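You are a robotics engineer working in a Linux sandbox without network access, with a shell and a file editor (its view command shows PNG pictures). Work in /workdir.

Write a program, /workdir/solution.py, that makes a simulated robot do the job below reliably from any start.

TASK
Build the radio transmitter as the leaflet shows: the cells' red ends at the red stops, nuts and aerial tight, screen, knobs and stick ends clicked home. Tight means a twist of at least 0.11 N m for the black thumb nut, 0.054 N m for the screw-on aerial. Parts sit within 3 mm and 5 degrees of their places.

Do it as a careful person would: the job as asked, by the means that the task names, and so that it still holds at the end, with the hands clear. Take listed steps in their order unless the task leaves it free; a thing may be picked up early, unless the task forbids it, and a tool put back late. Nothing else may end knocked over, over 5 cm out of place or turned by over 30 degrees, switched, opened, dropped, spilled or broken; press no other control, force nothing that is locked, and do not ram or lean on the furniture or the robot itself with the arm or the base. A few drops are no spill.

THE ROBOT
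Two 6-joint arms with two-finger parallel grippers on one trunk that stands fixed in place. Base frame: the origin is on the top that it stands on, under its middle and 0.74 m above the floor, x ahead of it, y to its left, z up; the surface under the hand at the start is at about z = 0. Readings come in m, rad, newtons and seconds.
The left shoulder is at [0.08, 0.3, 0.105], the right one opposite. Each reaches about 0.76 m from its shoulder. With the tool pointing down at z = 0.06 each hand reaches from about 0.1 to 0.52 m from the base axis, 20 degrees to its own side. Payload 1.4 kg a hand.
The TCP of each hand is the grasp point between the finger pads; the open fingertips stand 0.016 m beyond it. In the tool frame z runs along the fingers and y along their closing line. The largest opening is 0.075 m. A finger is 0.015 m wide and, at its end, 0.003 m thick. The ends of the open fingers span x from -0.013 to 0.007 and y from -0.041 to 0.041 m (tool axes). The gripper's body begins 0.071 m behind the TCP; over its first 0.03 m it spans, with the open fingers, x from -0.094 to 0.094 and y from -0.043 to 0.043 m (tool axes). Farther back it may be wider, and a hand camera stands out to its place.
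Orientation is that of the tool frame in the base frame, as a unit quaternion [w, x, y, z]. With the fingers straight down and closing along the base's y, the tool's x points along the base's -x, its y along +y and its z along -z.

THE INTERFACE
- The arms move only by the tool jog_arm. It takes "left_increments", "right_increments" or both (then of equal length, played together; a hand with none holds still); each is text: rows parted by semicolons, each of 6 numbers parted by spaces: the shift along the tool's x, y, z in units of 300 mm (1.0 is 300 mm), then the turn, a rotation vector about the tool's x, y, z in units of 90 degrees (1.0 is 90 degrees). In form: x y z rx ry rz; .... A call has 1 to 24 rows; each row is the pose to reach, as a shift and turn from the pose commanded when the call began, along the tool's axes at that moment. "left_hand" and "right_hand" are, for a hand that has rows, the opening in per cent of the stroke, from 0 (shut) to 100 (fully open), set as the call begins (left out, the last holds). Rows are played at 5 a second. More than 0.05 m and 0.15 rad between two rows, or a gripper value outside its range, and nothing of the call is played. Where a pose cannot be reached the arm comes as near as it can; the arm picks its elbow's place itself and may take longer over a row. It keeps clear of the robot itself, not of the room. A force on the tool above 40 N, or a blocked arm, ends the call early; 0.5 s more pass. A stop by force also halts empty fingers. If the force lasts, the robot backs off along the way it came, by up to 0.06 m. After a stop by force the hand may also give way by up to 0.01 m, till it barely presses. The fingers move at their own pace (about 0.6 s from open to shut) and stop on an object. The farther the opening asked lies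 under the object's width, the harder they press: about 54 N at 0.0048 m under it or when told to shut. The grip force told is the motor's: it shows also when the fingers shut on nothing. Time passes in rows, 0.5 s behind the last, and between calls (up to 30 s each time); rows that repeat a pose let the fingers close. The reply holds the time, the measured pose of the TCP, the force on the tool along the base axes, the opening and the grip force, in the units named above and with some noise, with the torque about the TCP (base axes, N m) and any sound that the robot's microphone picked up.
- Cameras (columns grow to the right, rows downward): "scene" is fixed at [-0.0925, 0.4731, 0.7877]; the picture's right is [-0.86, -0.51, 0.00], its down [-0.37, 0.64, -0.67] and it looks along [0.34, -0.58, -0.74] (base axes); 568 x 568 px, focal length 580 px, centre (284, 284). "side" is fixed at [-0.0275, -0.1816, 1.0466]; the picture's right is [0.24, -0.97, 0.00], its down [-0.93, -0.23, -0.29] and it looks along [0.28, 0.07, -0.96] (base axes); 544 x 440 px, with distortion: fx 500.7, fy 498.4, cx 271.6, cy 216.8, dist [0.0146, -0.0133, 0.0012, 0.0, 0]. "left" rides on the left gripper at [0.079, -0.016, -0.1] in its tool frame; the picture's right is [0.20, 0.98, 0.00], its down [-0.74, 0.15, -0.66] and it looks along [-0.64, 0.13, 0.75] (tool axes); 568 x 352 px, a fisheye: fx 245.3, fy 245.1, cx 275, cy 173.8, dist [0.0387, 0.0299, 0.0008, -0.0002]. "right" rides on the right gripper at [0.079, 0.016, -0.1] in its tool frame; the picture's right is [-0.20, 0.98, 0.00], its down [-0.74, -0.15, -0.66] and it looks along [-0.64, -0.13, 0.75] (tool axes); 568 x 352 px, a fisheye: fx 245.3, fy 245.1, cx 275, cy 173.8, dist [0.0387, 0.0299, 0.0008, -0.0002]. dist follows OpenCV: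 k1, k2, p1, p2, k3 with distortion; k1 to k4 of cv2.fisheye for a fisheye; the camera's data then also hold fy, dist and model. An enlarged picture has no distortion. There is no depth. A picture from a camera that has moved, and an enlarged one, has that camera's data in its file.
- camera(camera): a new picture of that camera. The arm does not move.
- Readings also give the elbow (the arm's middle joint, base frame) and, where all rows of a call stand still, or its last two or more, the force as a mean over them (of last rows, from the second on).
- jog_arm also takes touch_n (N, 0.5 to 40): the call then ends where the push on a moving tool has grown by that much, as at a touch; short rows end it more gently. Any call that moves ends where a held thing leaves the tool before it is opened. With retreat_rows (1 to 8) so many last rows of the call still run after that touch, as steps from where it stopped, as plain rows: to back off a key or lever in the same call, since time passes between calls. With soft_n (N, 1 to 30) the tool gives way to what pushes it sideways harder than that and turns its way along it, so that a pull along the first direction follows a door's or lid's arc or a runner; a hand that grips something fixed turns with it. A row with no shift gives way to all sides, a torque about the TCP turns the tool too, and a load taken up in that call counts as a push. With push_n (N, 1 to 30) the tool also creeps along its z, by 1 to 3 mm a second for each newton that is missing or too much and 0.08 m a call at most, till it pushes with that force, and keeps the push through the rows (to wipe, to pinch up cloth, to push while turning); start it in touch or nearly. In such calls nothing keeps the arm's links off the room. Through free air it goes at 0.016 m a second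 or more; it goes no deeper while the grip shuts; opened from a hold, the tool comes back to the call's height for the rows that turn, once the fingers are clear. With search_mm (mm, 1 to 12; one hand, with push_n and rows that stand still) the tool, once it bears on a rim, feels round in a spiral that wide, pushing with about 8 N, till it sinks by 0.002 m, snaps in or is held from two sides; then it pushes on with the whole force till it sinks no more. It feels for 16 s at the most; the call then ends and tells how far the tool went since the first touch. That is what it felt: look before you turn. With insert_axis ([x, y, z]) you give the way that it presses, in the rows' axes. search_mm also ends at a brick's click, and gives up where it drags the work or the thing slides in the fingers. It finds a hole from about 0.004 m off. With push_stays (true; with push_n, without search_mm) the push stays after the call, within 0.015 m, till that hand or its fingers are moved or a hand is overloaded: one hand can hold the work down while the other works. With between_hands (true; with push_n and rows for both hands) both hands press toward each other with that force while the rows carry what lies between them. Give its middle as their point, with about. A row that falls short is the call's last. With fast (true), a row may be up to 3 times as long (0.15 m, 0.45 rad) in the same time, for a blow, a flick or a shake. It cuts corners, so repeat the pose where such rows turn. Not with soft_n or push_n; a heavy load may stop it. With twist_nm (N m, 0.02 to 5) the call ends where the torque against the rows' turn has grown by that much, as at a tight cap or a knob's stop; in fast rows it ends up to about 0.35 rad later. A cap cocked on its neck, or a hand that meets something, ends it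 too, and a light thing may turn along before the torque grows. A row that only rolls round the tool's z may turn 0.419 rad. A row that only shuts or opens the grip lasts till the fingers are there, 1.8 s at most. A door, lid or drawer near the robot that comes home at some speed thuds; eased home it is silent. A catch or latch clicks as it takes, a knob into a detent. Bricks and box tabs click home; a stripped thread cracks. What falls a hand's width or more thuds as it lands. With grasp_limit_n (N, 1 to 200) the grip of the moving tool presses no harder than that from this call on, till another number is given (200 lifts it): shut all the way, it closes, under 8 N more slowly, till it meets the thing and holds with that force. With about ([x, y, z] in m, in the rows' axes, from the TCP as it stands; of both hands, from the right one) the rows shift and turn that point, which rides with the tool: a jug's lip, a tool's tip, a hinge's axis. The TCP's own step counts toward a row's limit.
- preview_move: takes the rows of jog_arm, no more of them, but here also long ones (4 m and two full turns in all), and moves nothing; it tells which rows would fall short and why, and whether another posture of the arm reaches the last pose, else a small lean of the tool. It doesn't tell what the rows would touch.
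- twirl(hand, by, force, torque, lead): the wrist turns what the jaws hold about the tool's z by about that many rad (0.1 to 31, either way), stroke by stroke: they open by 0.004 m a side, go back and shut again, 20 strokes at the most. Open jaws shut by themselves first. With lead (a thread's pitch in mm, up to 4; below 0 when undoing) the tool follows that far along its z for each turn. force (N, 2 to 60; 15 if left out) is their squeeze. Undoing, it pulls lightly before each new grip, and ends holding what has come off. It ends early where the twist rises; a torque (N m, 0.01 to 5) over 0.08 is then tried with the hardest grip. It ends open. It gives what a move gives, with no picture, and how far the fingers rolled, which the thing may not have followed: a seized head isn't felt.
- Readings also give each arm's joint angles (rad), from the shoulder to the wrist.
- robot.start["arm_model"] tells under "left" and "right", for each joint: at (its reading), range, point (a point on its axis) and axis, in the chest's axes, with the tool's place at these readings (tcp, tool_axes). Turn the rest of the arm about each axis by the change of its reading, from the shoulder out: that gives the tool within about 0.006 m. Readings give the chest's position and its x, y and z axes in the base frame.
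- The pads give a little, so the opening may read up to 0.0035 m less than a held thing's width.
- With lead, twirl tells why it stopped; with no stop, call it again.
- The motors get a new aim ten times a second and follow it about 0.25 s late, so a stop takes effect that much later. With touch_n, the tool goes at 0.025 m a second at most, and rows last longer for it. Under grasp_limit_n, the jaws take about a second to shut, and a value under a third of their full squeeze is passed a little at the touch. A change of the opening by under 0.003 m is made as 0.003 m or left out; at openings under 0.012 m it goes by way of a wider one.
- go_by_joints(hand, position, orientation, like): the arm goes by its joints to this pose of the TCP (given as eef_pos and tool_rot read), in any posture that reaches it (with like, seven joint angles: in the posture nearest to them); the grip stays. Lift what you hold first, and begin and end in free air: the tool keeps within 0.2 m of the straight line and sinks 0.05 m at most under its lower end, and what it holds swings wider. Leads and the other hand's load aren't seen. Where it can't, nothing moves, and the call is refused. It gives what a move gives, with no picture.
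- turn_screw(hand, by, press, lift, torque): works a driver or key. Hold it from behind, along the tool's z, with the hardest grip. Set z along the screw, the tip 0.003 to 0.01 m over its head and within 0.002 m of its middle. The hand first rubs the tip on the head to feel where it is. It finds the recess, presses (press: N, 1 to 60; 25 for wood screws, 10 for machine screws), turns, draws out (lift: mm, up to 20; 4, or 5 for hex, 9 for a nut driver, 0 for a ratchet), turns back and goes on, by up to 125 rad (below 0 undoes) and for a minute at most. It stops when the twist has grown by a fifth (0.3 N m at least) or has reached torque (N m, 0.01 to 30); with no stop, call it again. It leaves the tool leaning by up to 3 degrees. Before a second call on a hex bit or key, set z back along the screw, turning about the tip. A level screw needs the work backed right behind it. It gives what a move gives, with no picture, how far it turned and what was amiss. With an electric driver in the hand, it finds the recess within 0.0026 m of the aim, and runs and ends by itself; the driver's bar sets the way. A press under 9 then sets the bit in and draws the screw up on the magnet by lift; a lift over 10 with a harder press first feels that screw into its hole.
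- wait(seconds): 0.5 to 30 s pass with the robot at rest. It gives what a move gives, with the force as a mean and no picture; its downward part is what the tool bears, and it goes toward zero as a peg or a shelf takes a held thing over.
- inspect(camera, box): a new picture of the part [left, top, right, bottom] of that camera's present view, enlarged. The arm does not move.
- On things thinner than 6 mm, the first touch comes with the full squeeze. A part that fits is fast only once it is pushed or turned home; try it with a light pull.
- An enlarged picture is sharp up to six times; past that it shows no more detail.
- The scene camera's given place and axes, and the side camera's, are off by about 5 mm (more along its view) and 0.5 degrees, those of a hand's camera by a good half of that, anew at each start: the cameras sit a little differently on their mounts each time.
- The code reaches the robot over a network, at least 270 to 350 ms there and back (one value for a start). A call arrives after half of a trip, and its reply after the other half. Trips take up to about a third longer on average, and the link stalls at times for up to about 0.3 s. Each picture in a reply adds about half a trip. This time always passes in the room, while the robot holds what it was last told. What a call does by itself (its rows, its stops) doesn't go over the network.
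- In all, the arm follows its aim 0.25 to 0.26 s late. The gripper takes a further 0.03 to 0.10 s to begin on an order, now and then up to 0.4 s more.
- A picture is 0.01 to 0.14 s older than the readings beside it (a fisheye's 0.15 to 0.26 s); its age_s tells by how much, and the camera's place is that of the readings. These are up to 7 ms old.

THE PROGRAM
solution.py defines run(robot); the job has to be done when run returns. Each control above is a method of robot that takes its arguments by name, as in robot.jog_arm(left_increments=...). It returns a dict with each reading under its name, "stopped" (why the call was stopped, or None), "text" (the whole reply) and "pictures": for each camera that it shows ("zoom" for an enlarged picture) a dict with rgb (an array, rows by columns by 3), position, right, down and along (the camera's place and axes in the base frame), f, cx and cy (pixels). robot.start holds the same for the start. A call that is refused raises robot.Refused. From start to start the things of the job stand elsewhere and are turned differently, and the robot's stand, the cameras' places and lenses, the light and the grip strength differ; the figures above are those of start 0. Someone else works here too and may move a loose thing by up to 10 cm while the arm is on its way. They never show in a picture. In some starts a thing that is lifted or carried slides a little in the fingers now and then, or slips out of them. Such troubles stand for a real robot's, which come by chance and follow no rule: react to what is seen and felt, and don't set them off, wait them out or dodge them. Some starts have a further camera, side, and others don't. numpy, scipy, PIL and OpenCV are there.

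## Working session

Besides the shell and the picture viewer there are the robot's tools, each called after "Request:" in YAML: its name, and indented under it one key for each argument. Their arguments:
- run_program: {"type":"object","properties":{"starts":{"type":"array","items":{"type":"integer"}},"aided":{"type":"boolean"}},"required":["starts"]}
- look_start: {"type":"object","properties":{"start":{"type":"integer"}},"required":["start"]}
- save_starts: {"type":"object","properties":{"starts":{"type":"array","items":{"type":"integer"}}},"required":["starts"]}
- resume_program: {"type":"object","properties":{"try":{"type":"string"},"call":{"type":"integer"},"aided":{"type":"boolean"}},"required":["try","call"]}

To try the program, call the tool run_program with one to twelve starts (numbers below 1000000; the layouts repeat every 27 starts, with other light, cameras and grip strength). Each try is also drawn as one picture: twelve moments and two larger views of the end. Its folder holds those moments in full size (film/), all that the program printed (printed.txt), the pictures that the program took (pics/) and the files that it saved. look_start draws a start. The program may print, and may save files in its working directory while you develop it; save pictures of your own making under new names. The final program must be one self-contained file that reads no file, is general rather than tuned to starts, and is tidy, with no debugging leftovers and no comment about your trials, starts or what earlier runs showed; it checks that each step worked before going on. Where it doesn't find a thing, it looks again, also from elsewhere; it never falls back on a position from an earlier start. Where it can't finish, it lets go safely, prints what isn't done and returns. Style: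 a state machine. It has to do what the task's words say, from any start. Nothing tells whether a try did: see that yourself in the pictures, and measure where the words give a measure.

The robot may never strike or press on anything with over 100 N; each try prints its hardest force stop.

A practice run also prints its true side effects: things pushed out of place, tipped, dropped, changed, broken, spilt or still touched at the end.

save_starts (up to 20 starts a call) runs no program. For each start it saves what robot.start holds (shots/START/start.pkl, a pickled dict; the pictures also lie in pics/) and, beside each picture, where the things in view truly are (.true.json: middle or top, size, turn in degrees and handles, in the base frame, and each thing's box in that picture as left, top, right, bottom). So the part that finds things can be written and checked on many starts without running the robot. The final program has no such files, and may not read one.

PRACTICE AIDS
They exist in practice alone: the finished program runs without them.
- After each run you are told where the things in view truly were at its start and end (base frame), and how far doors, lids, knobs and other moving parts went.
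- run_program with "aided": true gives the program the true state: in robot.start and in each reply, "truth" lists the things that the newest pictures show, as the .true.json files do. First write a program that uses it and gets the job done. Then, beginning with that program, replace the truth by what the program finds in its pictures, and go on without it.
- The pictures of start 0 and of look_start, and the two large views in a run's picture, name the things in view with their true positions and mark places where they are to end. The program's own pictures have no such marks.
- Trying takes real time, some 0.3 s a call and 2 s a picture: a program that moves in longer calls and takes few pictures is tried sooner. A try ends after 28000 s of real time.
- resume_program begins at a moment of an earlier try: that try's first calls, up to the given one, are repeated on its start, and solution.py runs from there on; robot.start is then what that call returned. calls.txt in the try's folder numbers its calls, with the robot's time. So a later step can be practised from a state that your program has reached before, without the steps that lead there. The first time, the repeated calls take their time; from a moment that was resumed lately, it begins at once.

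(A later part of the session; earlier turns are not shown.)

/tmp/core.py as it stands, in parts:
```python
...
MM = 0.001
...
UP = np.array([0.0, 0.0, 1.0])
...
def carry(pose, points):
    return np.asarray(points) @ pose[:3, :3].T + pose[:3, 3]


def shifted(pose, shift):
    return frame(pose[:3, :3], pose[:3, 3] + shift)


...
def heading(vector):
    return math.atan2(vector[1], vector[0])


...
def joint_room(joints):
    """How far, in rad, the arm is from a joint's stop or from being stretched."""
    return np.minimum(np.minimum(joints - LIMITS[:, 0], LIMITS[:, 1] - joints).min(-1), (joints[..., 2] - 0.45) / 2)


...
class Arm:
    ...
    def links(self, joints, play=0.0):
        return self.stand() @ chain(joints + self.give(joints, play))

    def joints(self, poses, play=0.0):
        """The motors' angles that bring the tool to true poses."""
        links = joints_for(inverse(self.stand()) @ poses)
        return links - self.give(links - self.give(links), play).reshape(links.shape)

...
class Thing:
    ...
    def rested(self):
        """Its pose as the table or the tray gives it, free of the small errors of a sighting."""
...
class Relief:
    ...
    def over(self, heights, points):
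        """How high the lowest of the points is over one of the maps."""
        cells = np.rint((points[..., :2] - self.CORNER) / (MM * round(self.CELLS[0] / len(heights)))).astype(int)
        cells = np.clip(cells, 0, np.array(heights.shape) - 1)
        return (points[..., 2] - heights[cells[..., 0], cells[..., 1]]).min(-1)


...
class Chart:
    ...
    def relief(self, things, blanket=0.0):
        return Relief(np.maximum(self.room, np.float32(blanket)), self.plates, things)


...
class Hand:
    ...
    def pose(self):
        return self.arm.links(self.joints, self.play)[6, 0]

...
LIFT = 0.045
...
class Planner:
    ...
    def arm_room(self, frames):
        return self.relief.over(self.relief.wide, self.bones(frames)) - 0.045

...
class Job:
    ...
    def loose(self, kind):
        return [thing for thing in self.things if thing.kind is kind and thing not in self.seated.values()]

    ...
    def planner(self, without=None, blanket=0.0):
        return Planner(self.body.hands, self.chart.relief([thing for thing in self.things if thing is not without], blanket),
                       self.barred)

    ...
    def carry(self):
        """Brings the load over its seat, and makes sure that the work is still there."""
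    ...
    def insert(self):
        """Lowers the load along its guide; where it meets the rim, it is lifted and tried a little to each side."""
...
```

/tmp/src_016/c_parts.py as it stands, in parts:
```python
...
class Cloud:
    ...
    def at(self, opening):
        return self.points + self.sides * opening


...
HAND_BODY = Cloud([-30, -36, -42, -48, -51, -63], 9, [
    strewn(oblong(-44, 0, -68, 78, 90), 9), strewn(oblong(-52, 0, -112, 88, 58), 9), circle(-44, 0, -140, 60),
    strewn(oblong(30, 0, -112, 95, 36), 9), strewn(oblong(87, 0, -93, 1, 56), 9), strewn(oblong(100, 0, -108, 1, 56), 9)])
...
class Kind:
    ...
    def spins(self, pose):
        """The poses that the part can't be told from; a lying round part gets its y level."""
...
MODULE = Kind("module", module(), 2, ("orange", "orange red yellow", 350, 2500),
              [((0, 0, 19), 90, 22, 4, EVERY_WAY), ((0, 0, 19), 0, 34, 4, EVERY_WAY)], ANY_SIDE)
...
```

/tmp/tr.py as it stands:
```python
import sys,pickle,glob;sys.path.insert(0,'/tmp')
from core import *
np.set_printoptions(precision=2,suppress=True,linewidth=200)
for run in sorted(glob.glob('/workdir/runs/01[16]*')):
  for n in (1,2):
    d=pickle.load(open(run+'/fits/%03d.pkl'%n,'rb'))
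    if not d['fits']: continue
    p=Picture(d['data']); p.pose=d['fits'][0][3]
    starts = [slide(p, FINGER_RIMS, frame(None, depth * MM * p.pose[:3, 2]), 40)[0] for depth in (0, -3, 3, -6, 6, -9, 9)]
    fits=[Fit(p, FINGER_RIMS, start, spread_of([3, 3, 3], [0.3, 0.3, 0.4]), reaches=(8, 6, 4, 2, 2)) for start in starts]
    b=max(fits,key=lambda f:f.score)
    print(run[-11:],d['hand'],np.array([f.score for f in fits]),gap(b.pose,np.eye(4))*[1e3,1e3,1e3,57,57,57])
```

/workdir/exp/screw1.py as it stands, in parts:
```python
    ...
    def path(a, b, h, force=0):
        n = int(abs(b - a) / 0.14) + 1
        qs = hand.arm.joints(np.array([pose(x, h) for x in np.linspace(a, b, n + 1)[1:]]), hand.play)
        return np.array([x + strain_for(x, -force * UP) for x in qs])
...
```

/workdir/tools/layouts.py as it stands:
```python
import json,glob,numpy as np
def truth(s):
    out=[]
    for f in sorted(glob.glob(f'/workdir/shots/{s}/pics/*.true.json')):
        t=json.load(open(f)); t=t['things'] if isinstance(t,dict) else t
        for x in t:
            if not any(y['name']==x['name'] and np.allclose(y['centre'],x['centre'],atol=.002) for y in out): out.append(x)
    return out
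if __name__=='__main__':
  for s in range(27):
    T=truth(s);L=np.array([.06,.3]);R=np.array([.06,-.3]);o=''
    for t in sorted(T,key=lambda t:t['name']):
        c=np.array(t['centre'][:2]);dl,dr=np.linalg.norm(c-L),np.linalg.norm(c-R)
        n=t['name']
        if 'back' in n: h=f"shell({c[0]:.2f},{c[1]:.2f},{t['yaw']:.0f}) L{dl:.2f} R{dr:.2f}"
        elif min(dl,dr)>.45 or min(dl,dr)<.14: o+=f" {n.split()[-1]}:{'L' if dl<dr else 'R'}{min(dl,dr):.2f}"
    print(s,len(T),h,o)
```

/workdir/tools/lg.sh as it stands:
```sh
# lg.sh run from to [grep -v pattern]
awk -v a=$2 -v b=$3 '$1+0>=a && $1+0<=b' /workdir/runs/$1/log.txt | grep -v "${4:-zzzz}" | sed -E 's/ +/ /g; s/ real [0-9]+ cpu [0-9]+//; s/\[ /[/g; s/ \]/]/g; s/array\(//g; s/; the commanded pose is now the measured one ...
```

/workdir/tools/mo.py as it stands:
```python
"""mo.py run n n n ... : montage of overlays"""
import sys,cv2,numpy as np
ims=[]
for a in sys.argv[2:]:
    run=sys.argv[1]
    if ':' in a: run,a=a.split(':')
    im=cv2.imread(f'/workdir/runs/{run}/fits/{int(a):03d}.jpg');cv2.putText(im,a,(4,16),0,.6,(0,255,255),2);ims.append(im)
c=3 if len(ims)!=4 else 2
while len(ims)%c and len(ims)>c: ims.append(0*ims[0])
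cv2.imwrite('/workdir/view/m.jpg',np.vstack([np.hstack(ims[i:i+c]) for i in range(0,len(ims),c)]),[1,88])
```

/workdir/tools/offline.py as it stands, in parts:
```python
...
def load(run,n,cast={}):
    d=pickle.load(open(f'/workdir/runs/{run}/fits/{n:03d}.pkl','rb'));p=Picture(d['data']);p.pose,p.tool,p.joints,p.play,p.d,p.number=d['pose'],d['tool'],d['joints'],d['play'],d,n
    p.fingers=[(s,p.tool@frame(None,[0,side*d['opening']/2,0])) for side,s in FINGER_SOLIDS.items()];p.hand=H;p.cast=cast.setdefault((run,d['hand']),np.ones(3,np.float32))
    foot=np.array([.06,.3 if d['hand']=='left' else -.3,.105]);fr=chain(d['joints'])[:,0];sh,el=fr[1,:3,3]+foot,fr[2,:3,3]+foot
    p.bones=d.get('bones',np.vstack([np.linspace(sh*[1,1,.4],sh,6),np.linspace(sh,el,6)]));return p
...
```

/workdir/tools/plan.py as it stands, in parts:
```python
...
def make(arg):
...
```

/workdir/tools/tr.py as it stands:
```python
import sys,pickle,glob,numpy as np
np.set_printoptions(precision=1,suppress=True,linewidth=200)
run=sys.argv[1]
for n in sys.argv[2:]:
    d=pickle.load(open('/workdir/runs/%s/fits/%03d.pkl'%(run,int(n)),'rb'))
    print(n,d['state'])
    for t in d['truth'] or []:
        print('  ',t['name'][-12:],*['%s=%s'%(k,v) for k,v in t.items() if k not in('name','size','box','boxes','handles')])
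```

View /workdir/view/m.jpg

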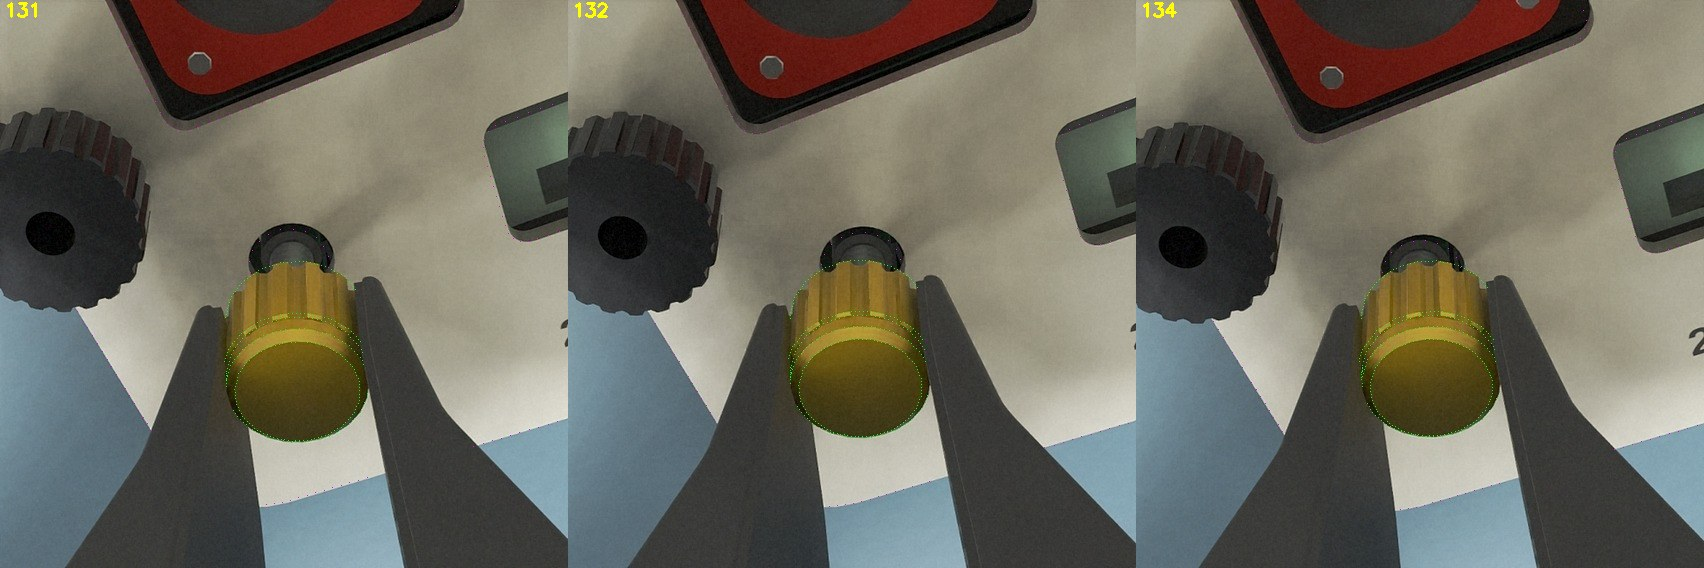

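```bash
cd /workdir; export OMP_NUM_THREADS=1; for r in 021_start116 021_start114; do n=$(ls runs/$r/fits/*.pkl | tail -1 | sed 's/.*\///; s/.pkl//'); python tools/tr.py $r $n | cut -c1-110; done; for n in 110 111 112 113 118 120 121 125 127 128; do python tools/tr.py 021_start136 $n | grep "face\|^1\|nut"| cut -c1-110; done; bash tools/lg.sh 021_start136 418 440 take_aim 130
```

```text
170 ('check', 'aerial')
   r back shell centre=[0.234, 0.154, 0.026] yaw=45.0 tilt=0 foot_top_z=[0.0, 0.052]
   r face shell centre=[0.234, 0.153, 0.037] yaw=45.0 tilt=0 foot_top_z=[0.018, 0.056]
   main board centre=[0.254, 0.134, 0.033] yaw=45.0 tilt=0 foot_top_z=[0.014, 0.052]
   radio module centre=[0.197, 0.19, 0.027] yaw=-136.0 tilt=0 foot_top_z=[0.004, 0.049]
   stick gimbal centre=[0.194, 0.134, 0.029] yaw=-45.0 tilt=0 foot_top_z=[0.004, 0.054]
   toggle unit centre=[0.154, 0.148, 0.03] yaw=45.0 tilt=0 foot_top_z=[0.004, 0.056]
   n round cell centre=[0.248, 0.09, 0.02] yaw=45.0 tilt=7 foot_top_z=[0.01, 0.03]
   stick gimbal centre=[0.253, 0.194, 0.029] yaw=-135.0 tilt=0 foot_top_z=[0.004, 0.054]
   toggle unit centre=[0.239, 0.232, 0.03] yaw=135.0 tilt=0 foot_top_z=[0.004, 0.056]
   n round cell centre=[0.297, 0.14, 0.02] yaw=45.0 tilt=7 foot_top_z=[0.01, 0.03]
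   splay screen centre=[0.254, 0.134, 0.026] yaw=45.0 tilt=0 foot_top_z=[0.016, 0.037]
   ck thumb nut centre=[0.183, 0.099, 0.05] yaw=-91.0 tilt=0 foot_top_z=[0.041, 0.059]
   er stick end centre=[0.194, 0.134, 0.056] yaw=27.0 tilt=0 foot_top_z=[0.045, 0.066]
   yellow knob centre=[0.216, 0.095, 0.049] yaw=-74.0 tilt=0 foot_top_z=[0.041, 0.056]
   ck thumb nut centre=[0.288, 0.205, 0.05] yaw=-33.0 tilt=0 foot_top_z=[0.041, 0.059]
   er stick end centre=[0.253, 0.194, 0.056] yaw=175.0 tilt=0 foot_top_z=[0.045, 0.066]
146 ('set_down', 'thumb nut')
   r back shell centre=[0.287, -0.044, 0.026] yaw=-94.0 tilt=0 foot_top_z=[0.0, 0.052]
   r face shell centre=[0.287, -0.043, 0.039] yaw=-93.0 tilt=1 foot_top_z=[0.018, 0.06]
   main board centre=[0.26, -0.042, 0.033] yaw=-94.0 tilt=0 foot_top_z=[0.014, 0.052]
   radio module centre=[0.338, -0.047, 0.027] yaw=86.0 tilt=0 foot_top_z=[0.004, 0.049]
   stick gimbal centre=[0.305, -0.003, 0.029] yaw=86.0 tilt=0 foot_top_z=[0.004, 0.054]
   toggle unit centre=[0.344, 0.013, 0.03] yaw=-4.0 tilt=0 foot_top_z=[0.004, 0.056]
   n round cell centre=[0.23, -0.076, 0.02] yaw=-94.0 tilt=23 foot_top_z=[0.008, 0.032]
   stick gimbal centre=[0.299, -0.086, 0.029] yaw=-4.0 tilt=0 foot_top_z=[0.004, 0.054]
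   toggle unit centre=[0.335, -0.107, 0.03] yaw=-93.0 tilt=0 foot_top_z=[0.004, 0.056]
   n round cell centre=[0.235, -0.005, 0.02] yaw=-94.0 tilt=7 foot_top_z=[0.01, 0.03]
   splay screen centre=[0.26, -0.042, 0.026] yaw=-93.0 tilt=0 foot_top_z=[0.016, 0.037]
   ck thumb nut centre=[0.289, 0.031, 0.05] yaw=-137.0 tilt=0 foot_top_z=[0.041, 0.059]
   er stick end centre=[0.344, -0.37, 0.007] yaw=-62.0 tilt=90 foot_top_z=[0.0, 0.014]
   yellow knob centre=[0.418, -0.205, 0.008] yaw=10.0 tilt=0 foot_top_z=[0.0, 0.015]
   ck thumb nut centre=[0.131, -0.133, 0.009] yaw=-107.0 tilt=0 foot_top_z=[0.0, 0.018]
   er stick end centre=[0.098, -0.455, 0.007] yaw=-83.0 tilt=90 foot_top_z=[0.0, 0.014]
110 ('align', 'face shell')
   r face shell centre=[0.29, 0.052, 0.058] yaw=-90.0 tilt=1 foot_top_z=[0.038, 0.078]
   ck thumb nut centre=[0.426, -0.177, 0.009] yaw=-102.0 tilt=0 foot_top_z=[0.0, 0.018]
   ck thumb nut centre=[0.337, -0.232, 0.009] yaw=-11.0 tilt=0 foot_top_z=[0.0, 0.018]
111 ('check', 'face shell')
   r face shell centre=[0.291, 0.052, 0.038] yaw=-90.0 tilt=1 foot_top_z=[0.018, 0.058]
   ck thumb nut centre=[0.426, -0.177, 0.009] yaw=-102.0 tilt=0 foot_top_z=[0.0, 0.018]
   ck thumb nut centre=[0.337, -0.232, 0.009] yaw=-11.0 tilt=0 foot_top_z=[0.0, 0.018]
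112 ('approach', 'thumb nut')
   r face shell centre=[0.291, 0.052, 0.038] yaw=-90.0 tilt=1 foot_top_z=[0.018, 0.058]
   ck thumb nut centre=[0.426, -0.177, 0.009] yaw=-102.0 tilt=0 foot_top_z=[0.0, 0.018]
   ck thumb nut centre=[0.337, -0.232, 0.009] yaw=-11.0 tilt=0 foot_top_z=[0.0, 0.018]
113 ('grasp', 'thumb nut')
   r face shell centre=[0.291, 0.052, 0.038] yaw=-90.0 tilt=1 foot_top_z=[0.018, 0.058]
   ck thumb nut centre=[0.427, -0.176, 0.034] yaw=-102.0 tilt=0 foot_top_z=[0.025, 0.043]
   ck thumb nut centre=[0.337, -0.232, 0.009] yaw=-11.0 tilt=0 foot_top_z=[0.0, 0.018]
118 ('carry', 'thumb nut')
   r face shell centre=[0.291, 0.052, 0.038] yaw=-90.0 tilt=1 foot_top_z=[0.018, 0.058]
   ck thumb nut centre=[0.288, 0.127, 0.074] yaw=-41.0 tilt=1 foot_top_z=[0.065, 0.084]
   ck thumb nut centre=[0.337, -0.232, 0.009] yaw=-11.0 tilt=0 foot_top_z=[0.0, 0.018]
120 ('tighten', 'thumb nut')
   r face shell centre=[0.291, 0.052, 0.039] yaw=-90.0 tilt=1 foot_top_z=[0.018, 0.06]
   ck thumb nut centre=[0.287, 0.127, 0.051] yaw=75.0 tilt=0 foot_top_z=[0.042, 0.06]
   ck thumb nut centre=[0.337, -0.232, 0.009] yaw=-11.0 tilt=0 foot_top_z=[0.0, 0.018]
121 ('check', 'thumb nut')
   r face shell centre=[0.291, 0.053, 0.039] yaw=-90.0 tilt=1 foot_top_z=[0.018, 0.06]
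   ck thumb nut centre=[0.288, 0.128, 0.051] yaw=59.0 tilt=0 foot_top_z=[0.042, 0.06]
   ck thumb nut centre=[0.337, -0.232, 0.009] yaw=-11.0 tilt=0 foot_top_z=[0.0, 0.018]
125 ('align', 'thumb nut')
   r face shell centre=[0.291, 0.053, 0.039] yaw=-90.0 tilt=1 foot_top_z=[0.018, 0.06]
   ck thumb nut centre=[0.288, 0.128, 0.051] yaw=59.0 tilt=0 foot_top_z=[0.042, 0.06]
   ck thumb nut centre=[0.286, -0.019, 0.064] yaw=121.0 tilt=1 foot_top_z=[0.055, 0.073]
127 ('tighten', 'thumb nut')
   r face shell centre=[0.291, 0.052, 0.038] yaw=-90.0 tilt=1 foot_top_z=[0.018, 0.058]
   ck thumb nut centre=[0.288, 0.127, 0.051] yaw=60.0 tilt=0 foot_top_z=[0.042, 0.06]
   ck thumb nut centre=[0.288, -0.022, 0.051] yaw=-104.0 tilt=0 foot_top_z=[0.042, 0.06]
128 ('check', 'thumb nut')
   r face shell centre=[0.292, 0.052, 0.038] yaw=-90.0 tilt=1 foot_top_z=[0.018, 0.058]
   ck thumb nut centre=[0.288, 0.127, 0.051] yaw=60.0 tilt=0 foot_top_z=[0.042, 0.06]
   ck thumb nut centre=[0.289, -0.022, 0.051] yaw=-118.0 tilt=0 foot_top_z=[0.042, 0.06]
418 travel left 5 q [-0.33 0.13 1.76 1.29 -0.01 -0.35] left [-0.42 0.16 0.38 -0.12 0.08 0.13]
419 pic 108 locate back shell True 0.725 700 moved [-0.58 -0.24 0.16 -0.06 0.09 -0.04] z 0.2 tilt 0.10
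420 travel left 3 q [-0.71 0.43 1.38 1.37 0. -0.74] left [-0.77 2.76 2.06 -0.11 -0.1 -0.23]
421 pic 109 load face shell True 0.826 off [-0.13 0.04 -0.18 -0. 0.01 -0.05] 
421 == align face shell pat 0.97
422 glide [-1.21 2.31 -7.65] left [-1.07 0.51 3.06 -0.23 -0.18 0.15]
423 glide [-1.07 0.51 -14.79] left [-0.02 0.52 0.58 0.12 0.11 -0.08]
424 pic 110 load face shell True 0.829 off [-0.14 0.04 -0.18 -0.01 0.06 -0.05] 
425 glide [-0.06 0.52 0.58] left [-0.24 -0.45 0.41 -0.12 -0.11 0.2]
426 glide [-0.24 -0.45 0.41] left [-0.06 0.43 0.7 0. 0.11 -0.09]
427 glide [-0.06 0.43 0.7] left [-0.34 -0.55 0.51 -0.01 -0.1 0.2]
428 glide [-0.34 -0.55 0.51] left [0.12 -0.08 0.61 0. -0.01 -0.09]
428 == insert face shell pat 0.97
429 glide [0.12 -0.09 -5.] left [-0.19 0.11 0.66 -0.11 -0.01 0.]
430 glide [-0.19 0.1 -5.] left [-0.52 0.09 -1.41 -0.12 0.1 -0.04]
431 glide [-0.52 0.08 -5.] left [-0.31 0.11 -0.81 -0. 0.11 0.04]
432 glide [-0.31 0.11 -5.] left [-0.49 -0.04 -0.09 -0.11 0.1 -0.04]
433 glide [-0.49 -0.04 -1.54] left [-0.35 0.09 -1.52 -0.11 -0.01 -0.01]
434 press 2.5 [0.64 -0. 1.44 0.12 -0.11 -0.02]
434 == check face shell pat 0.97 h 1.4
437 glide [0. 0. 30.] left [0.01 0.27 -0.61 -0. 0. 0.06]
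438 pic 111 locate back shell True 0.892 225 moved [0.18 1.01 -0.14 0.04 -0.15 -0.08] z 0.0 tilt 0.11
438 seated? face shell 0.757 [-0.15 -1.11 1.36 -0. 0.62 -0.02]
438 == choose thumb nut pat 1.00
438 plan thumb nut [0.43 -0.18 0.01] 1 0.3s [('right', 0, '', 22, 36, 0.06, [0.43, -0.18, 0.])), ('right', 0, '', 22, 36, 0.0, [0.
438 == approach thumb nut pat 0.97
439 travel left 2 q [0.71 -0.1 1.59 1.41 -0. 0.01] left [2.59 -1.24 -3.18 -0.23 0.02 -0.]
```

```bash
cd /workdir; export OMP_NUM_THREADS=1; python tools/mo.py 021_start136 108 111 121; sed -n 50,62p src/c_parts.py; grep -h "seated? face\|== check face" runs/0{16,17,18,19,20,21}*/log.txt | cut -c1-130
```

```text
                  oblong(0, 0, top, length - 1.2, width - 1.2)], colour)


def back_shell():
    pieces = [block(0, 0, 0, 3, 170, 140, "dark", 14, lines=False), Mark(oblong(0, 0, 0, 170, 140, 14)),
              Mark(oblong(0, 0, 17, 170, 140, 14)), Mark(oblong(0, 0, 17, 164, 134, 11))]
    outer, inner = oblong(0, 0, 0, 170, 140, 14), oblong(0, 0, 0, 164, 134, 11)
    for first in range(0, len(outer)):
        second = (first + 1) % len(outer)
        ring = np.array([outer[first], outer[second], inner[second], inner[first]])
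        pieces.append(Solid([ring, ring + 17 * MM * UP], "dark", lines=False))
    pieces += fence(0, 52, 3, 14, 41.2, 29.2, 2.2, "dark")
    for side, pin in ((-1, -40), (1, 34)):
 398  662.5 == check face shell pat 0.97 real 909 cpu 68 h 0.1
 402  666.7    seated? face shell 0.853 [ 0.84  0.4  -0.01 -0.16 -0.07 -0.28]
 719 1110.9 == check face shell pat 0.97 real 1530 cpu 114 h 0.5
 723 1115.4    seated? face shell 0.861 [ 0.33  0.84  0.75  0.17 -0.23 -0.08]
 532  898.2 == check face shell pat 0.97 real 1206 cpu 88 h -0.1
 536  902.5    seated? face shell 0.875 [ 0.09 -0.11  0.59  0.02  0.06 -0.01]
 407  642.0 == check face shell pat 0.97 real 925 cpu 49 h 0.6
 411  646.2    seated? face shell 0.857 [-0.42 -0.73  0.26  0.01 -0.41 -0.11]
 446  764.1 == check face shell pat 0.97 real 1061 cpu 60 h 0.1
 450  768.6    seated? face shell 0.823 [-0.3  -0.55  0.51 -0.01 -0.16  0.12]
 401  631.3 == check face shell pat 0.97 real 917 cpu 53 h 0.3
 405  635.5    seated? face shell 0.86 [-0.73  0.29  0.7  -0.14  0.02  0.25]
 410  702.8 == check face shell pat 0.97 real 1432 cpu 88 h 0.5
 414  707.9    seated? face shell 0.843 [-0.21 -0.09  0.47 -0.01 -0.17  0.07]
 450  840.8 == check face shell pat 0.97 real 1587 cpu 101 h 2.0
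 454  846.0    seated? face shell 0.841 [-0.61  1.29  1.26 -0.03  0.55 -0.21]
 415  768.2 == check face shell pat 0.97 real 1466 cpu 90 h 1.9
 419  773.3    seated? face shell 0.774 [ 0.76  0.81  0.43  0.1  -0.09 -0.09]
 417  762.4 == check face shell pat 0.97 real 1483 cpu 93 h 1.6
 421  767.4    seated? face shell 0.831 [-0.27  0.81  0.22 -0.08 -0.26 -0.55]
 440  791.5 == check face shell pat 0.97 real 1559 cpu 104 h 1.6
 444  797.0    seated? face shell 0.837 [-0.02  0.    1.29  1.11  0.4  -0.09]
 434  733.0 == check face shell pat 0.97 real 1490 cpu 92 h 1.4
 438  737.8    seated? face shell 0.757 [-0.15 -1.11  1.36 -0.    0.62 -0.02]grep: runs/018*/log.txt: No such file or directory
```

View /workdir/view/m.jpg

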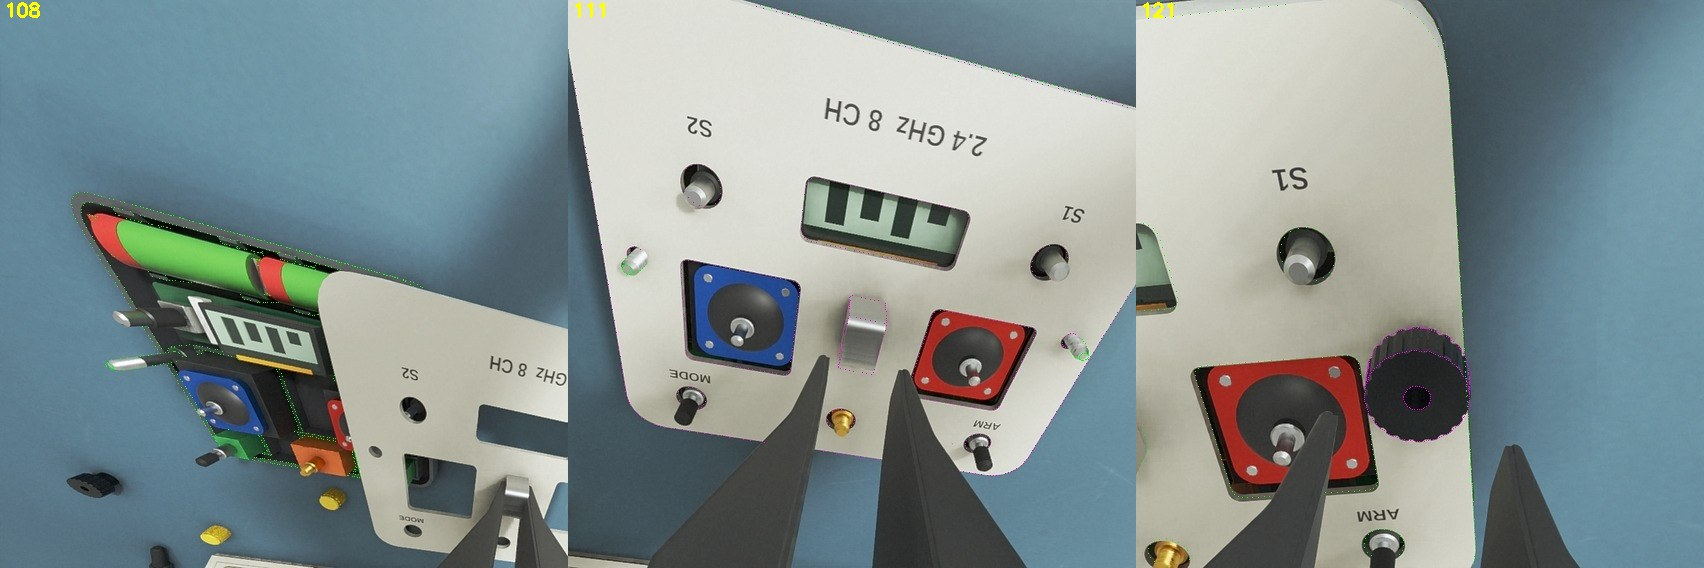

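```bash
cd /workdir; export OMP_NUM_THREADS=1; grep -n "plan module\|find module\|locate module\|sweep\|reconsider" runs/021_start115/log.txt | cut -c1-170 | head -30; ls runs/021_start115/chart* runs/021_start115/ck | tr '\n' ' '; cat tools/plan.py | head -50; python - <<'E'
import cv2,glob
f=sorted(glob.glob('/workdir/runs/021_start115/chart*.png'))
ims=[cv2.resize(cv2.imread(x)[20:230,80:400],None,fx=2.5,fy=2.5,interpolation=0) for x in (f[0],f[-1])]
import numpy as np
cv2.imwrite('/workdir/view/m.jpg',np.hstack(ims))
E
```

```text
64:  89  186.4 sweep [19, 20, 21, 22, 23, 24, 25, 26, 27, 28, 29, 30, 31, 32, 33, 34, 35, 36] wall -0.522
68:  89  186.4 find module 18 0.3s 0.89 [0.541, -0.213] z1.0
86: 106  227.3 sweep [37, 38, 39, 40, 41, 42, 43, 44] wall -0.522
96: 118  249.5 sweep [45, 46, 47, 48, 49, 50] wall -0.522
332: 305  541.7 plan module [ 0.54 -0.21  0.02] 7 0.6s None
333: 305  541.7 == reconsider module pat 0.97 real 1188 cpu 88
335: 308  550.8  pic 84 locate module True 0.836 700 moved [ 0.02  0.69  1.02 -0.02 -0.1  -3.49] z 1.1 tilt 0.12
336: 308  550.8 sweep [] wall -0.522
338: 308  550.8 plan module [ 0.54 -0.21  0.02] 7 0.6s None
339: 308  550.8 == reconsider module pat 0.80 real 1201 cpu 89
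342: 311  555.9  pic 85 locate module True 0.834 700 moved [ 2.27 -1.75  0.72 -0.09 -0.16 -0.15] z 1.8 tilt 0.30
343: 311  555.9 sweep [] wall -0.522
345: 311  555.9 plan module [ 0.54 -0.21  0.02] 7 0.6s None
346: 311  555.9 == reconsider module pat 0.62 real 1207 cpu 90
348: 313  561.0  pic 86 locate module True 0.62 492 moved [-1.75  0.6  -0.24 -0.01  0.16  0.01] z 1.6 tilt 0.18
349: 313  561.0 sweep [] wall -0.522
351: 313  561.0 plan module [ 0.54 -0.21  0.02] 7 0.6s None
352: 313  561.0 == reconsider module pat 0.45 real 1215 cpu 90
354: 315  563.9  pic 87 locate module True 0.63 492 moved [ 0.13  0.07 -0.4   0.02  0.03 -0.02] z 1.2 tilt 0.14
355: 315  563.9 sweep [] wall -0.522
357: 315  563.9 plan module [ 0.54 -0.21  0.02] 7 0.6s None
358: 315  563.9 == reconsider module pat 0.27 real 1219 cpu 91
360: 317  567.5  pic 88 locate module True 0.687 514 moved [-0.48 -0.51  0.29  0.04  0.02  0.23] z 1.5 tilt 0.10
361: 317  567.5 sweep [] wall -0.522
363: 317  567.5 plan module [ 0.54 -0.21  0.02] 7 0.6s None
364: 317  567.5 == reconsider module pat 0.10 real 1225 cpu 92
runs/021_start115/chart036.png runs/021_start115/chart044.png runs/021_start115/chart050.png runs/021_start115/chart084.png runs/021_start115/chart085.png runs/021_start115/chart086.png runs/021_start115/chart087.png runs/021_start115/chart088.png  runs/021_start115/ck: 0118.pkl 0146.pkl 0176.pkl 0208.pkl 0237.pkl 0265.pkl 0305.pkl 0308.pkl 0311.pkl 0313.pkl 0315.pkl 0317.pkl """plan.py layout|checkpoint ... : walks through the steps with the planner alone"""
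import sys,os,pickle,time,types
sys.path.insert(0,'/tmp');sys.path.insert(0,'/workdir/tools')
from core import *
from layouts import truth
np.set_printoptions(precision=2,suppress=True,linewidth=200)
KINDS={k.name:k for k in list(globals().values()) if isinstance(k,Kind)}
def make(arg):
    n=int(arg) if arg.isdigit() else int(arg.split('start')[1].split('/')[0])%27
    j=Job(types.SimpleNamespace(start=pickle.load(open(f'/workdir/shots/{n}/start.pkl','rb'))));c=j.chart
    for h in j.body.hands: h.joints=np.array([.1*h.side,-.1,1.6,1.4,0,0])
    if not arg.isdigit():
        ck=pickle.load(open(arg,'rb'))
        for h,a in zip(j.body.hands,ck['arms']): h.arm.mount,h.arm.errors=a[:2]
        j.things+=[Thing(KINDS[a],b,d) for a,b,d,_ in ck['things']];j.steps[:]=[STEPS[i] for i in ck['steps']];j.seated.update({STEPS[s]:j.things[t] for s,t in ck['seated'].items()})
        c.bare,c.explained=(np.unpackbits(x)[:c.x.size].reshape(c.x.shape)>0 for x in ck['chart'][:2]);c.wall=ck['chart'][2];c.update(j.things);return j
    T=j.things
    for t in truth(n):
        m=t['name'];k=[v for w,v in(('back',BACK),('face',FACE),('board',BOARD),('screen',SCREEN),('cell',CELL),('toggle',TOGGLE),('module',MODULE),('red',RED_GIMBAL),('blue',BLUE_GIMBAL),('nut',NUT),('knob',KNOB),('stick end',STICK_END)) if w in m][0]
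        T.append(Thing(k,frame(rot_z(t['yaw']*DEG)@rot_y(np.pi/2),t['centre']) if k is CELL else frame(rot_z(t['yaw']*DEG),t['centre'][:2]+[0])@k.stances[k is STICK_END],.004))
    rng=np.random.default_rng(n);WALL=min([t.middle[1]-.11 for t in T]+[-.43]);FOOT=max([t.middle[0]+t.kind.size*.4+.02 for t in T if abs(t.middle[1])<.2]+[.5])
    for k in KINDS:
        while k is not TRAY and sum(t.kind is k for t in T)<k.count:
            p=rng.uniform([.1,WALL+.08],[.46,.1]);t=Thing(k,frame(rot_z(rng.uniform(0,7)),[*p,0])@k.stances[k in(STICK_END,AERIAL)],.004)
            if all(norm(t.middle-o.middle)>.03+(o.kind.size+k.size)*.45 for o in T) and .12<norm(p-[.06,-.3])<.5: T.append(t)
    c.bare=(c.y>WALL)&(c.x>-.05)&(c.x<.72)&~((c.x>FOOT)&(abs(c.y)<.17));c.update(T);return j
def walk(j,verbose=False):
    out,hops,slow=[],0,0
    for step in list(j.steps):
        if not j.loose(step.kind): out.append('MISSING '+step.kind.name);j.steps.pop(0);continue
        j.thing=t=min(j.loose(step.kind),key=lambda t:norm(t.middle-j.back.middle));at=t.middle;trail=[]
        for hop in range(6):
            t0=time.process_time();P=j.planner(t);goals=j.goals(P);a,b=P.transfer(t,goals);slow=max(slow,time.process_time()-t0)
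            if a is None: out.append('%s@%s %s here%d seat%s'%(step.kind.name,t.middle[:2],'NOWAY' if goals else 'NOSEAT',len(P.stances(t.kind,t.kind.grips,t.rested,LIFT)),j.seat[:2,3]));break
            trail.append('%s%d%s(%.1f,%.1f)'%(a.hand.name[0],a.grip.lean,'r'*a.grip.rough,a.cost,b.cost))
            if b in goals.values(): break
            t.pose=b.part;hops+=1
        else: out.append('LOOP %s %s'%(step.kind.name,trail))
        if verbose or (a and max(a.cost,b.cost)>2): out.append('%s@%s %s'%(step.kind.name,at[:2],' '.join(trail)))
        t.pose=j.seat;j.seated[j.steps.pop(0)]=t
    return 'hops %d slow %.1f'%(hops,slow),out
if __name__=='__main__':
    for arg in sys.argv[1:]:
        if arg!='-v': r=walk(make(arg),'-v' in sys.argv);print(arg.split('/')[-3:][0],r[0],*r[1],sep=' | ',flush=True)
```

View /workdir/view/m.jpg

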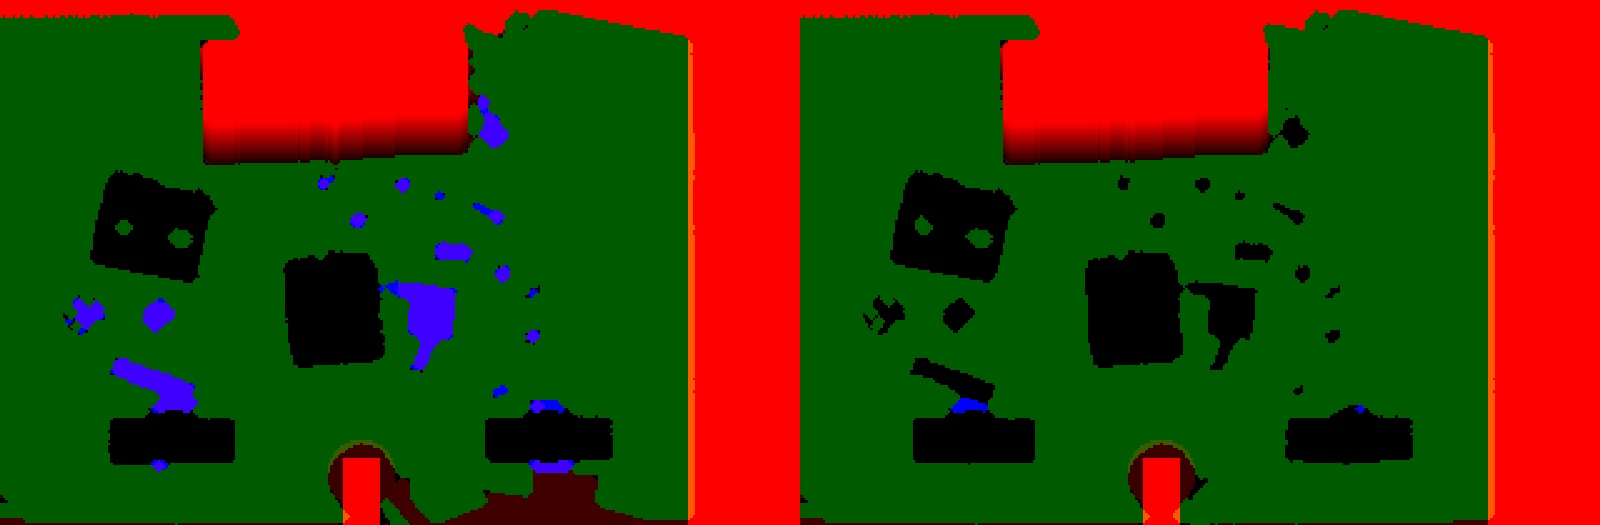

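View /workdir/shots/7/pics/000_scene.png

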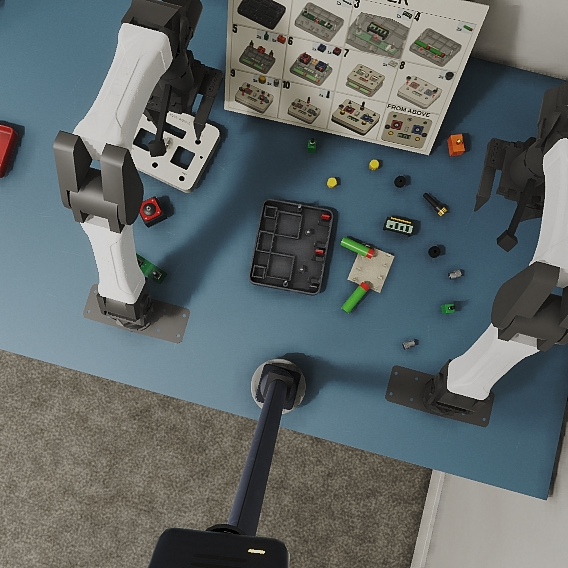

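```bash
cd /workdir; export OMP_NUM_THREADS=1 OPENBLAS_NUM_THREADS=1; sed -n 1,48p src/c_parts.py | cut -c1-190; cat > /tmp/t.py <<'E'
import sys; sys.path.insert(0,'/workdir/tools')
from plan import *
j=make('/workdir/runs/021_start115/ck/0305.pkl'); t=j.loose(MODULE)[0]; P=j.planner(t); print(t.rested[:3,3],np.degrees(heading(t.pose[:3,0])))
hand=j.body.hands[1]; print(np.degrees(hand.arm.errors[:6]),hand.arm.errors[12:15])
for g in MODULE.grips:
    for part in MODULE.spins(t.rested):
        tool=part@g.pose
        if tool[2,2]>-.6: continue
        q=hand.arm.joints(np.array([tool,shifted(tool,LIFT*UP)])); op=g.width+4*MM
        fr=hand.arm.links(q[0]); body=carry(tool,HAND_BODY.at(op))
        print(g.lean,round(g.width*1e3),'room',joint_room(q),'q',q[0],'body %.1f'%(1e3*P.relief.over(P.relief.fine,body)),'arm %.1f'%(1e3*P.arm_room(fr)[0]))
E
python /tmp/t.py
```

```text
# ---------------------------------------------------------------- the gripper (tool frame)

DOWN = np.diag([-1.0, 1.0, -1.0])
FINGERTIP = 16 * MM
STROKE = 75 * MM
FINGER_LEVELS, FINGER_BACK, FINGER_FRONT, FINGER_THICKNESS = np.array([
    [-63, -91, 9.0, 23.0], [-51, -91, 8.4, 22.0], [-48, -70, 8.2, 21.0], [-41, -55, 7.8, 18.0], [-30, -42, 7.4, 13.8],
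    [-15, -29.7, 6.9, 8.0], [16, -5.75, 5.85, 2.8]]).T


def finger_ring(z, side):
    back, front, thickness = (np.interp(z, FINGER_LEVELS, row) for row in (FINGER_BACK, FINGER_FRONT, FINGER_THICKNESS))
    return oblong((back + front) / 2, side * thickness / 2, z, front - back, thickness)


def finger_outline(side):
    """The rim of an open finger as the hand's camera sees it."""
    rim = np.array([[-29.74, 0, -15], [-5.74, 0, 16], [5.85, 0, 16], [5.85, 2.82, 16], [6.8, 7.07, -12.12], [7.73, 17.64, -40]])
    return Line((rim * MM + [0, STROKE / 2, 0]) * [1, side, 1])


class Cloud:
    """Points on the gripper; those on the fingers move with the opening."""

    def __init__(self, levels, pitch, fixed=()):
        fingers = [np.vstack([strewn(finger_ring(z, side), pitch) for z in levels]) for side in (-1, 1)]
        self.points = np.vstack(fingers + list(fixed))
        self.sides = np.zeros_like(self.points)
        self.sides[:2 * len(fingers[0]), 1] = np.repeat([-0.5, 0.5], len(fingers[0]))

    def at(self, opening):
        return self.points + self.sides * opening


FINGER_SOLIDS = {side: [Solid([finger_ring(low, side), finger_ring(high, side)], "dark")
                        for low, high in zip(FINGER_LEVELS, FINGER_LEVELS[1:])] for side in (-1, 1)}
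FINGER_ENDS = Cloud(np.arange(16, -31, -2), 2.5)
HAND_BODY = Cloud([-30, -36, -42, -48, -51, -63], 9, [
    strewn(oblong(-44, 0, -68, 78, 90), 9), strewn(oblong(-52, 0, -112, 88, 58), 9), circle(-44, 0, -140, 60),
    strewn(oblong(30, 0, -112, 95, 36), 9), strewn(oblong(87, 0, -93, 1, 56), 9), strewn(oblong(100, 0, -108, 1, 56), 9)])
HAND_ROUGH = Cloud([16, 6, -4, -15, -24], 9, [])


# ---------------------------------------------------------------- the parts (z up from their feet)

def casing(top, length, width, colour):
[ 0.54 -0.21  0.  ] 26.050576073476456
[-0.19  0.18 -0.39  0.15 -1.5  -0.64] [-0.  0. -0.]
0 22 room [-0.11 -0.18] q [ 0.2   1.26  0.24  1.64  0.02 -0.24] body -221.0 arm -155.3
0 22 room [-0.79 -0.79] q [0.15 0.75 1.17 1.22 0.02 2.85] body -176.0 arm 152.4
20 22 room [-0.36 -0.43] q [ 0.23  1.35  0.24  1.9   0.1  -0.21] body -252.9 arm -170.8
20 22 room [-0.77 -0.77] q [ 0.11  0.47  1.75  0.59 -0.1   2.83] body -94.2 arm 126.6
-20 22 room [0.36 0.28] q [ 0.17  0.74  1.18  0.88 -0.08 -0.26] body -190.7 arm 156.5
-20 22 room [-0.84 -0.84] q [0.19 1.26 0.24 1.98 0.11 2.9 ] body -212.3 arm -81.5
38 22 room [-0.58 -0.65] q [ 0.24  1.44  0.24  2.12  0.15 -0.16] body -942.4 arm -175.8
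38 22 room [-0.79 -0.78] q [ 0.07  0.38  2.12  0.02 -0.22  2.84] body 12.6 arm 87.5
-38 22 room [0.63 0.57] q [ 0.13  0.48  1.71  0.31 -0.18 -0.25] body -39.3 arm 141.7
-38 22 room [-0.9 -0.9] q [0.22 1.34 0.24 2.22 0.17 2.96] body -948.3 arm -120.4
40 22 room [-0.6  -0.67] q [ 0.24  1.45  0.24  2.14  0.16 -0.16] body -947.7 arm -179.9
40 22 room [-0.79 -0.79] q [ 0.07  0.38  2.15 -0.05 -0.23  2.85] body 8.8 arm 82.4
0 34 room [-0.03 -0.2 ] q [0.1  1.15 0.43 1.56 0.02 1.22] body 24.0 arm 113.4
0 34 room [ 0.18 -0.04] q [ 0.27  0.92  0.86  1.36  0.02 -1.75] body -146.0 arm -59.6
20 34 room [-0.22 -0.3 ] q [-0.01  1.31  0.24  1.75 -0.29  1.09] body -0.7 arm 93.5
20 34 room [0.3  0.17] q [ 0.39  0.87  1.05  1.19  0.37 -1.63] body -154.5 arm -21.4
-20 34 room [0.2  0.03] q [0.22 0.91 0.86 1.28 0.36 1.33] body -125.6 arm -55.3
-20 34 room [-0.19 -0.32] q [ 0.14  1.18  0.35  1.72 -0.31 -1.9 ] body -114.0 arm 109.4
38 34 room [-0.35 -0.42] q [-0.07  1.4   0.24  1.88 -0.54  0.94] body 12.6 arm 79.1
38 34 room [0.34 0.28] q [ 0.48  0.92  1.13  1.11  0.68 -1.53] body -154.4 arm 3.5
-38 34 room [0.29 0.2 ] q [0.33 0.85 1.03 1.16 0.68 1.42] body -150.8 arm -38.3
-38 34 room [-0.39 -0.47] q [ 0.04  1.29  0.24  1.92 -0.58 -2.07] body -87.3 arm 96.4
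40 34 room [-0.36 -0.44] q [-0.08  1.41  0.24  1.9  -0.57  0.92] body 8.8 arm 74.0
40 34 room [0.34 0.28] q [ 0.49  0.92  1.13  1.11  0.72 -1.52] body -152.9 arm 30.4
```

```bash
cd /workdir; export OMP_NUM_THREADS=1 OPENBLAS_NUM_THREADS=1; cat > /tmp/t.py <<'E'
import sys,pickle; sys.path.insert(0,'/tmp')
from core import *
np.set_printoptions(precision=3,suppress=True)
s=pickle.load(open('/workdir/shots/7/start.pkl','rb'))
d=s['pictures']['scene']
def ray(u,v): return np.array(d['along'])+np.array(d['right'])*(u-d['cx'])/d['f']+np.array(d['down'])*(v-d['cy'])/d['f']
o=np.array(d['position']); print(o)
for a,b in (((430,154),(490,6)),((224,110),(229,0))):
    r=ray(*a); p=o-r*o[2]/r[2]; r=ray(*b); q=o+r*(p[1]-o[1])/r[1]; print(p,q,(q[2]-p[2])/(q[0]-p[0]))
E
python /tmp/t.py; python - <<'E'
import cv2,numpy as np
ims=[cv2.imread('/workdir/shots/%d/pics/000_scene.png'%n) for n in (0,3,12)]
ims=[cv2.resize(i,(568,568)) for i in ims]
cv2.imwrite('/workdir/view/m.jpg',np.hstack(ims))
E
```

```text
[ 0.046 -0.002  1.091]
[ 0.512 -0.179  0.   ] [ 0.688 -0.179  0.227] 1.2868317040244388
[ 0.493  0.246 -0.   ] [0.601 0.246 0.202] 1.8705264056484718
```

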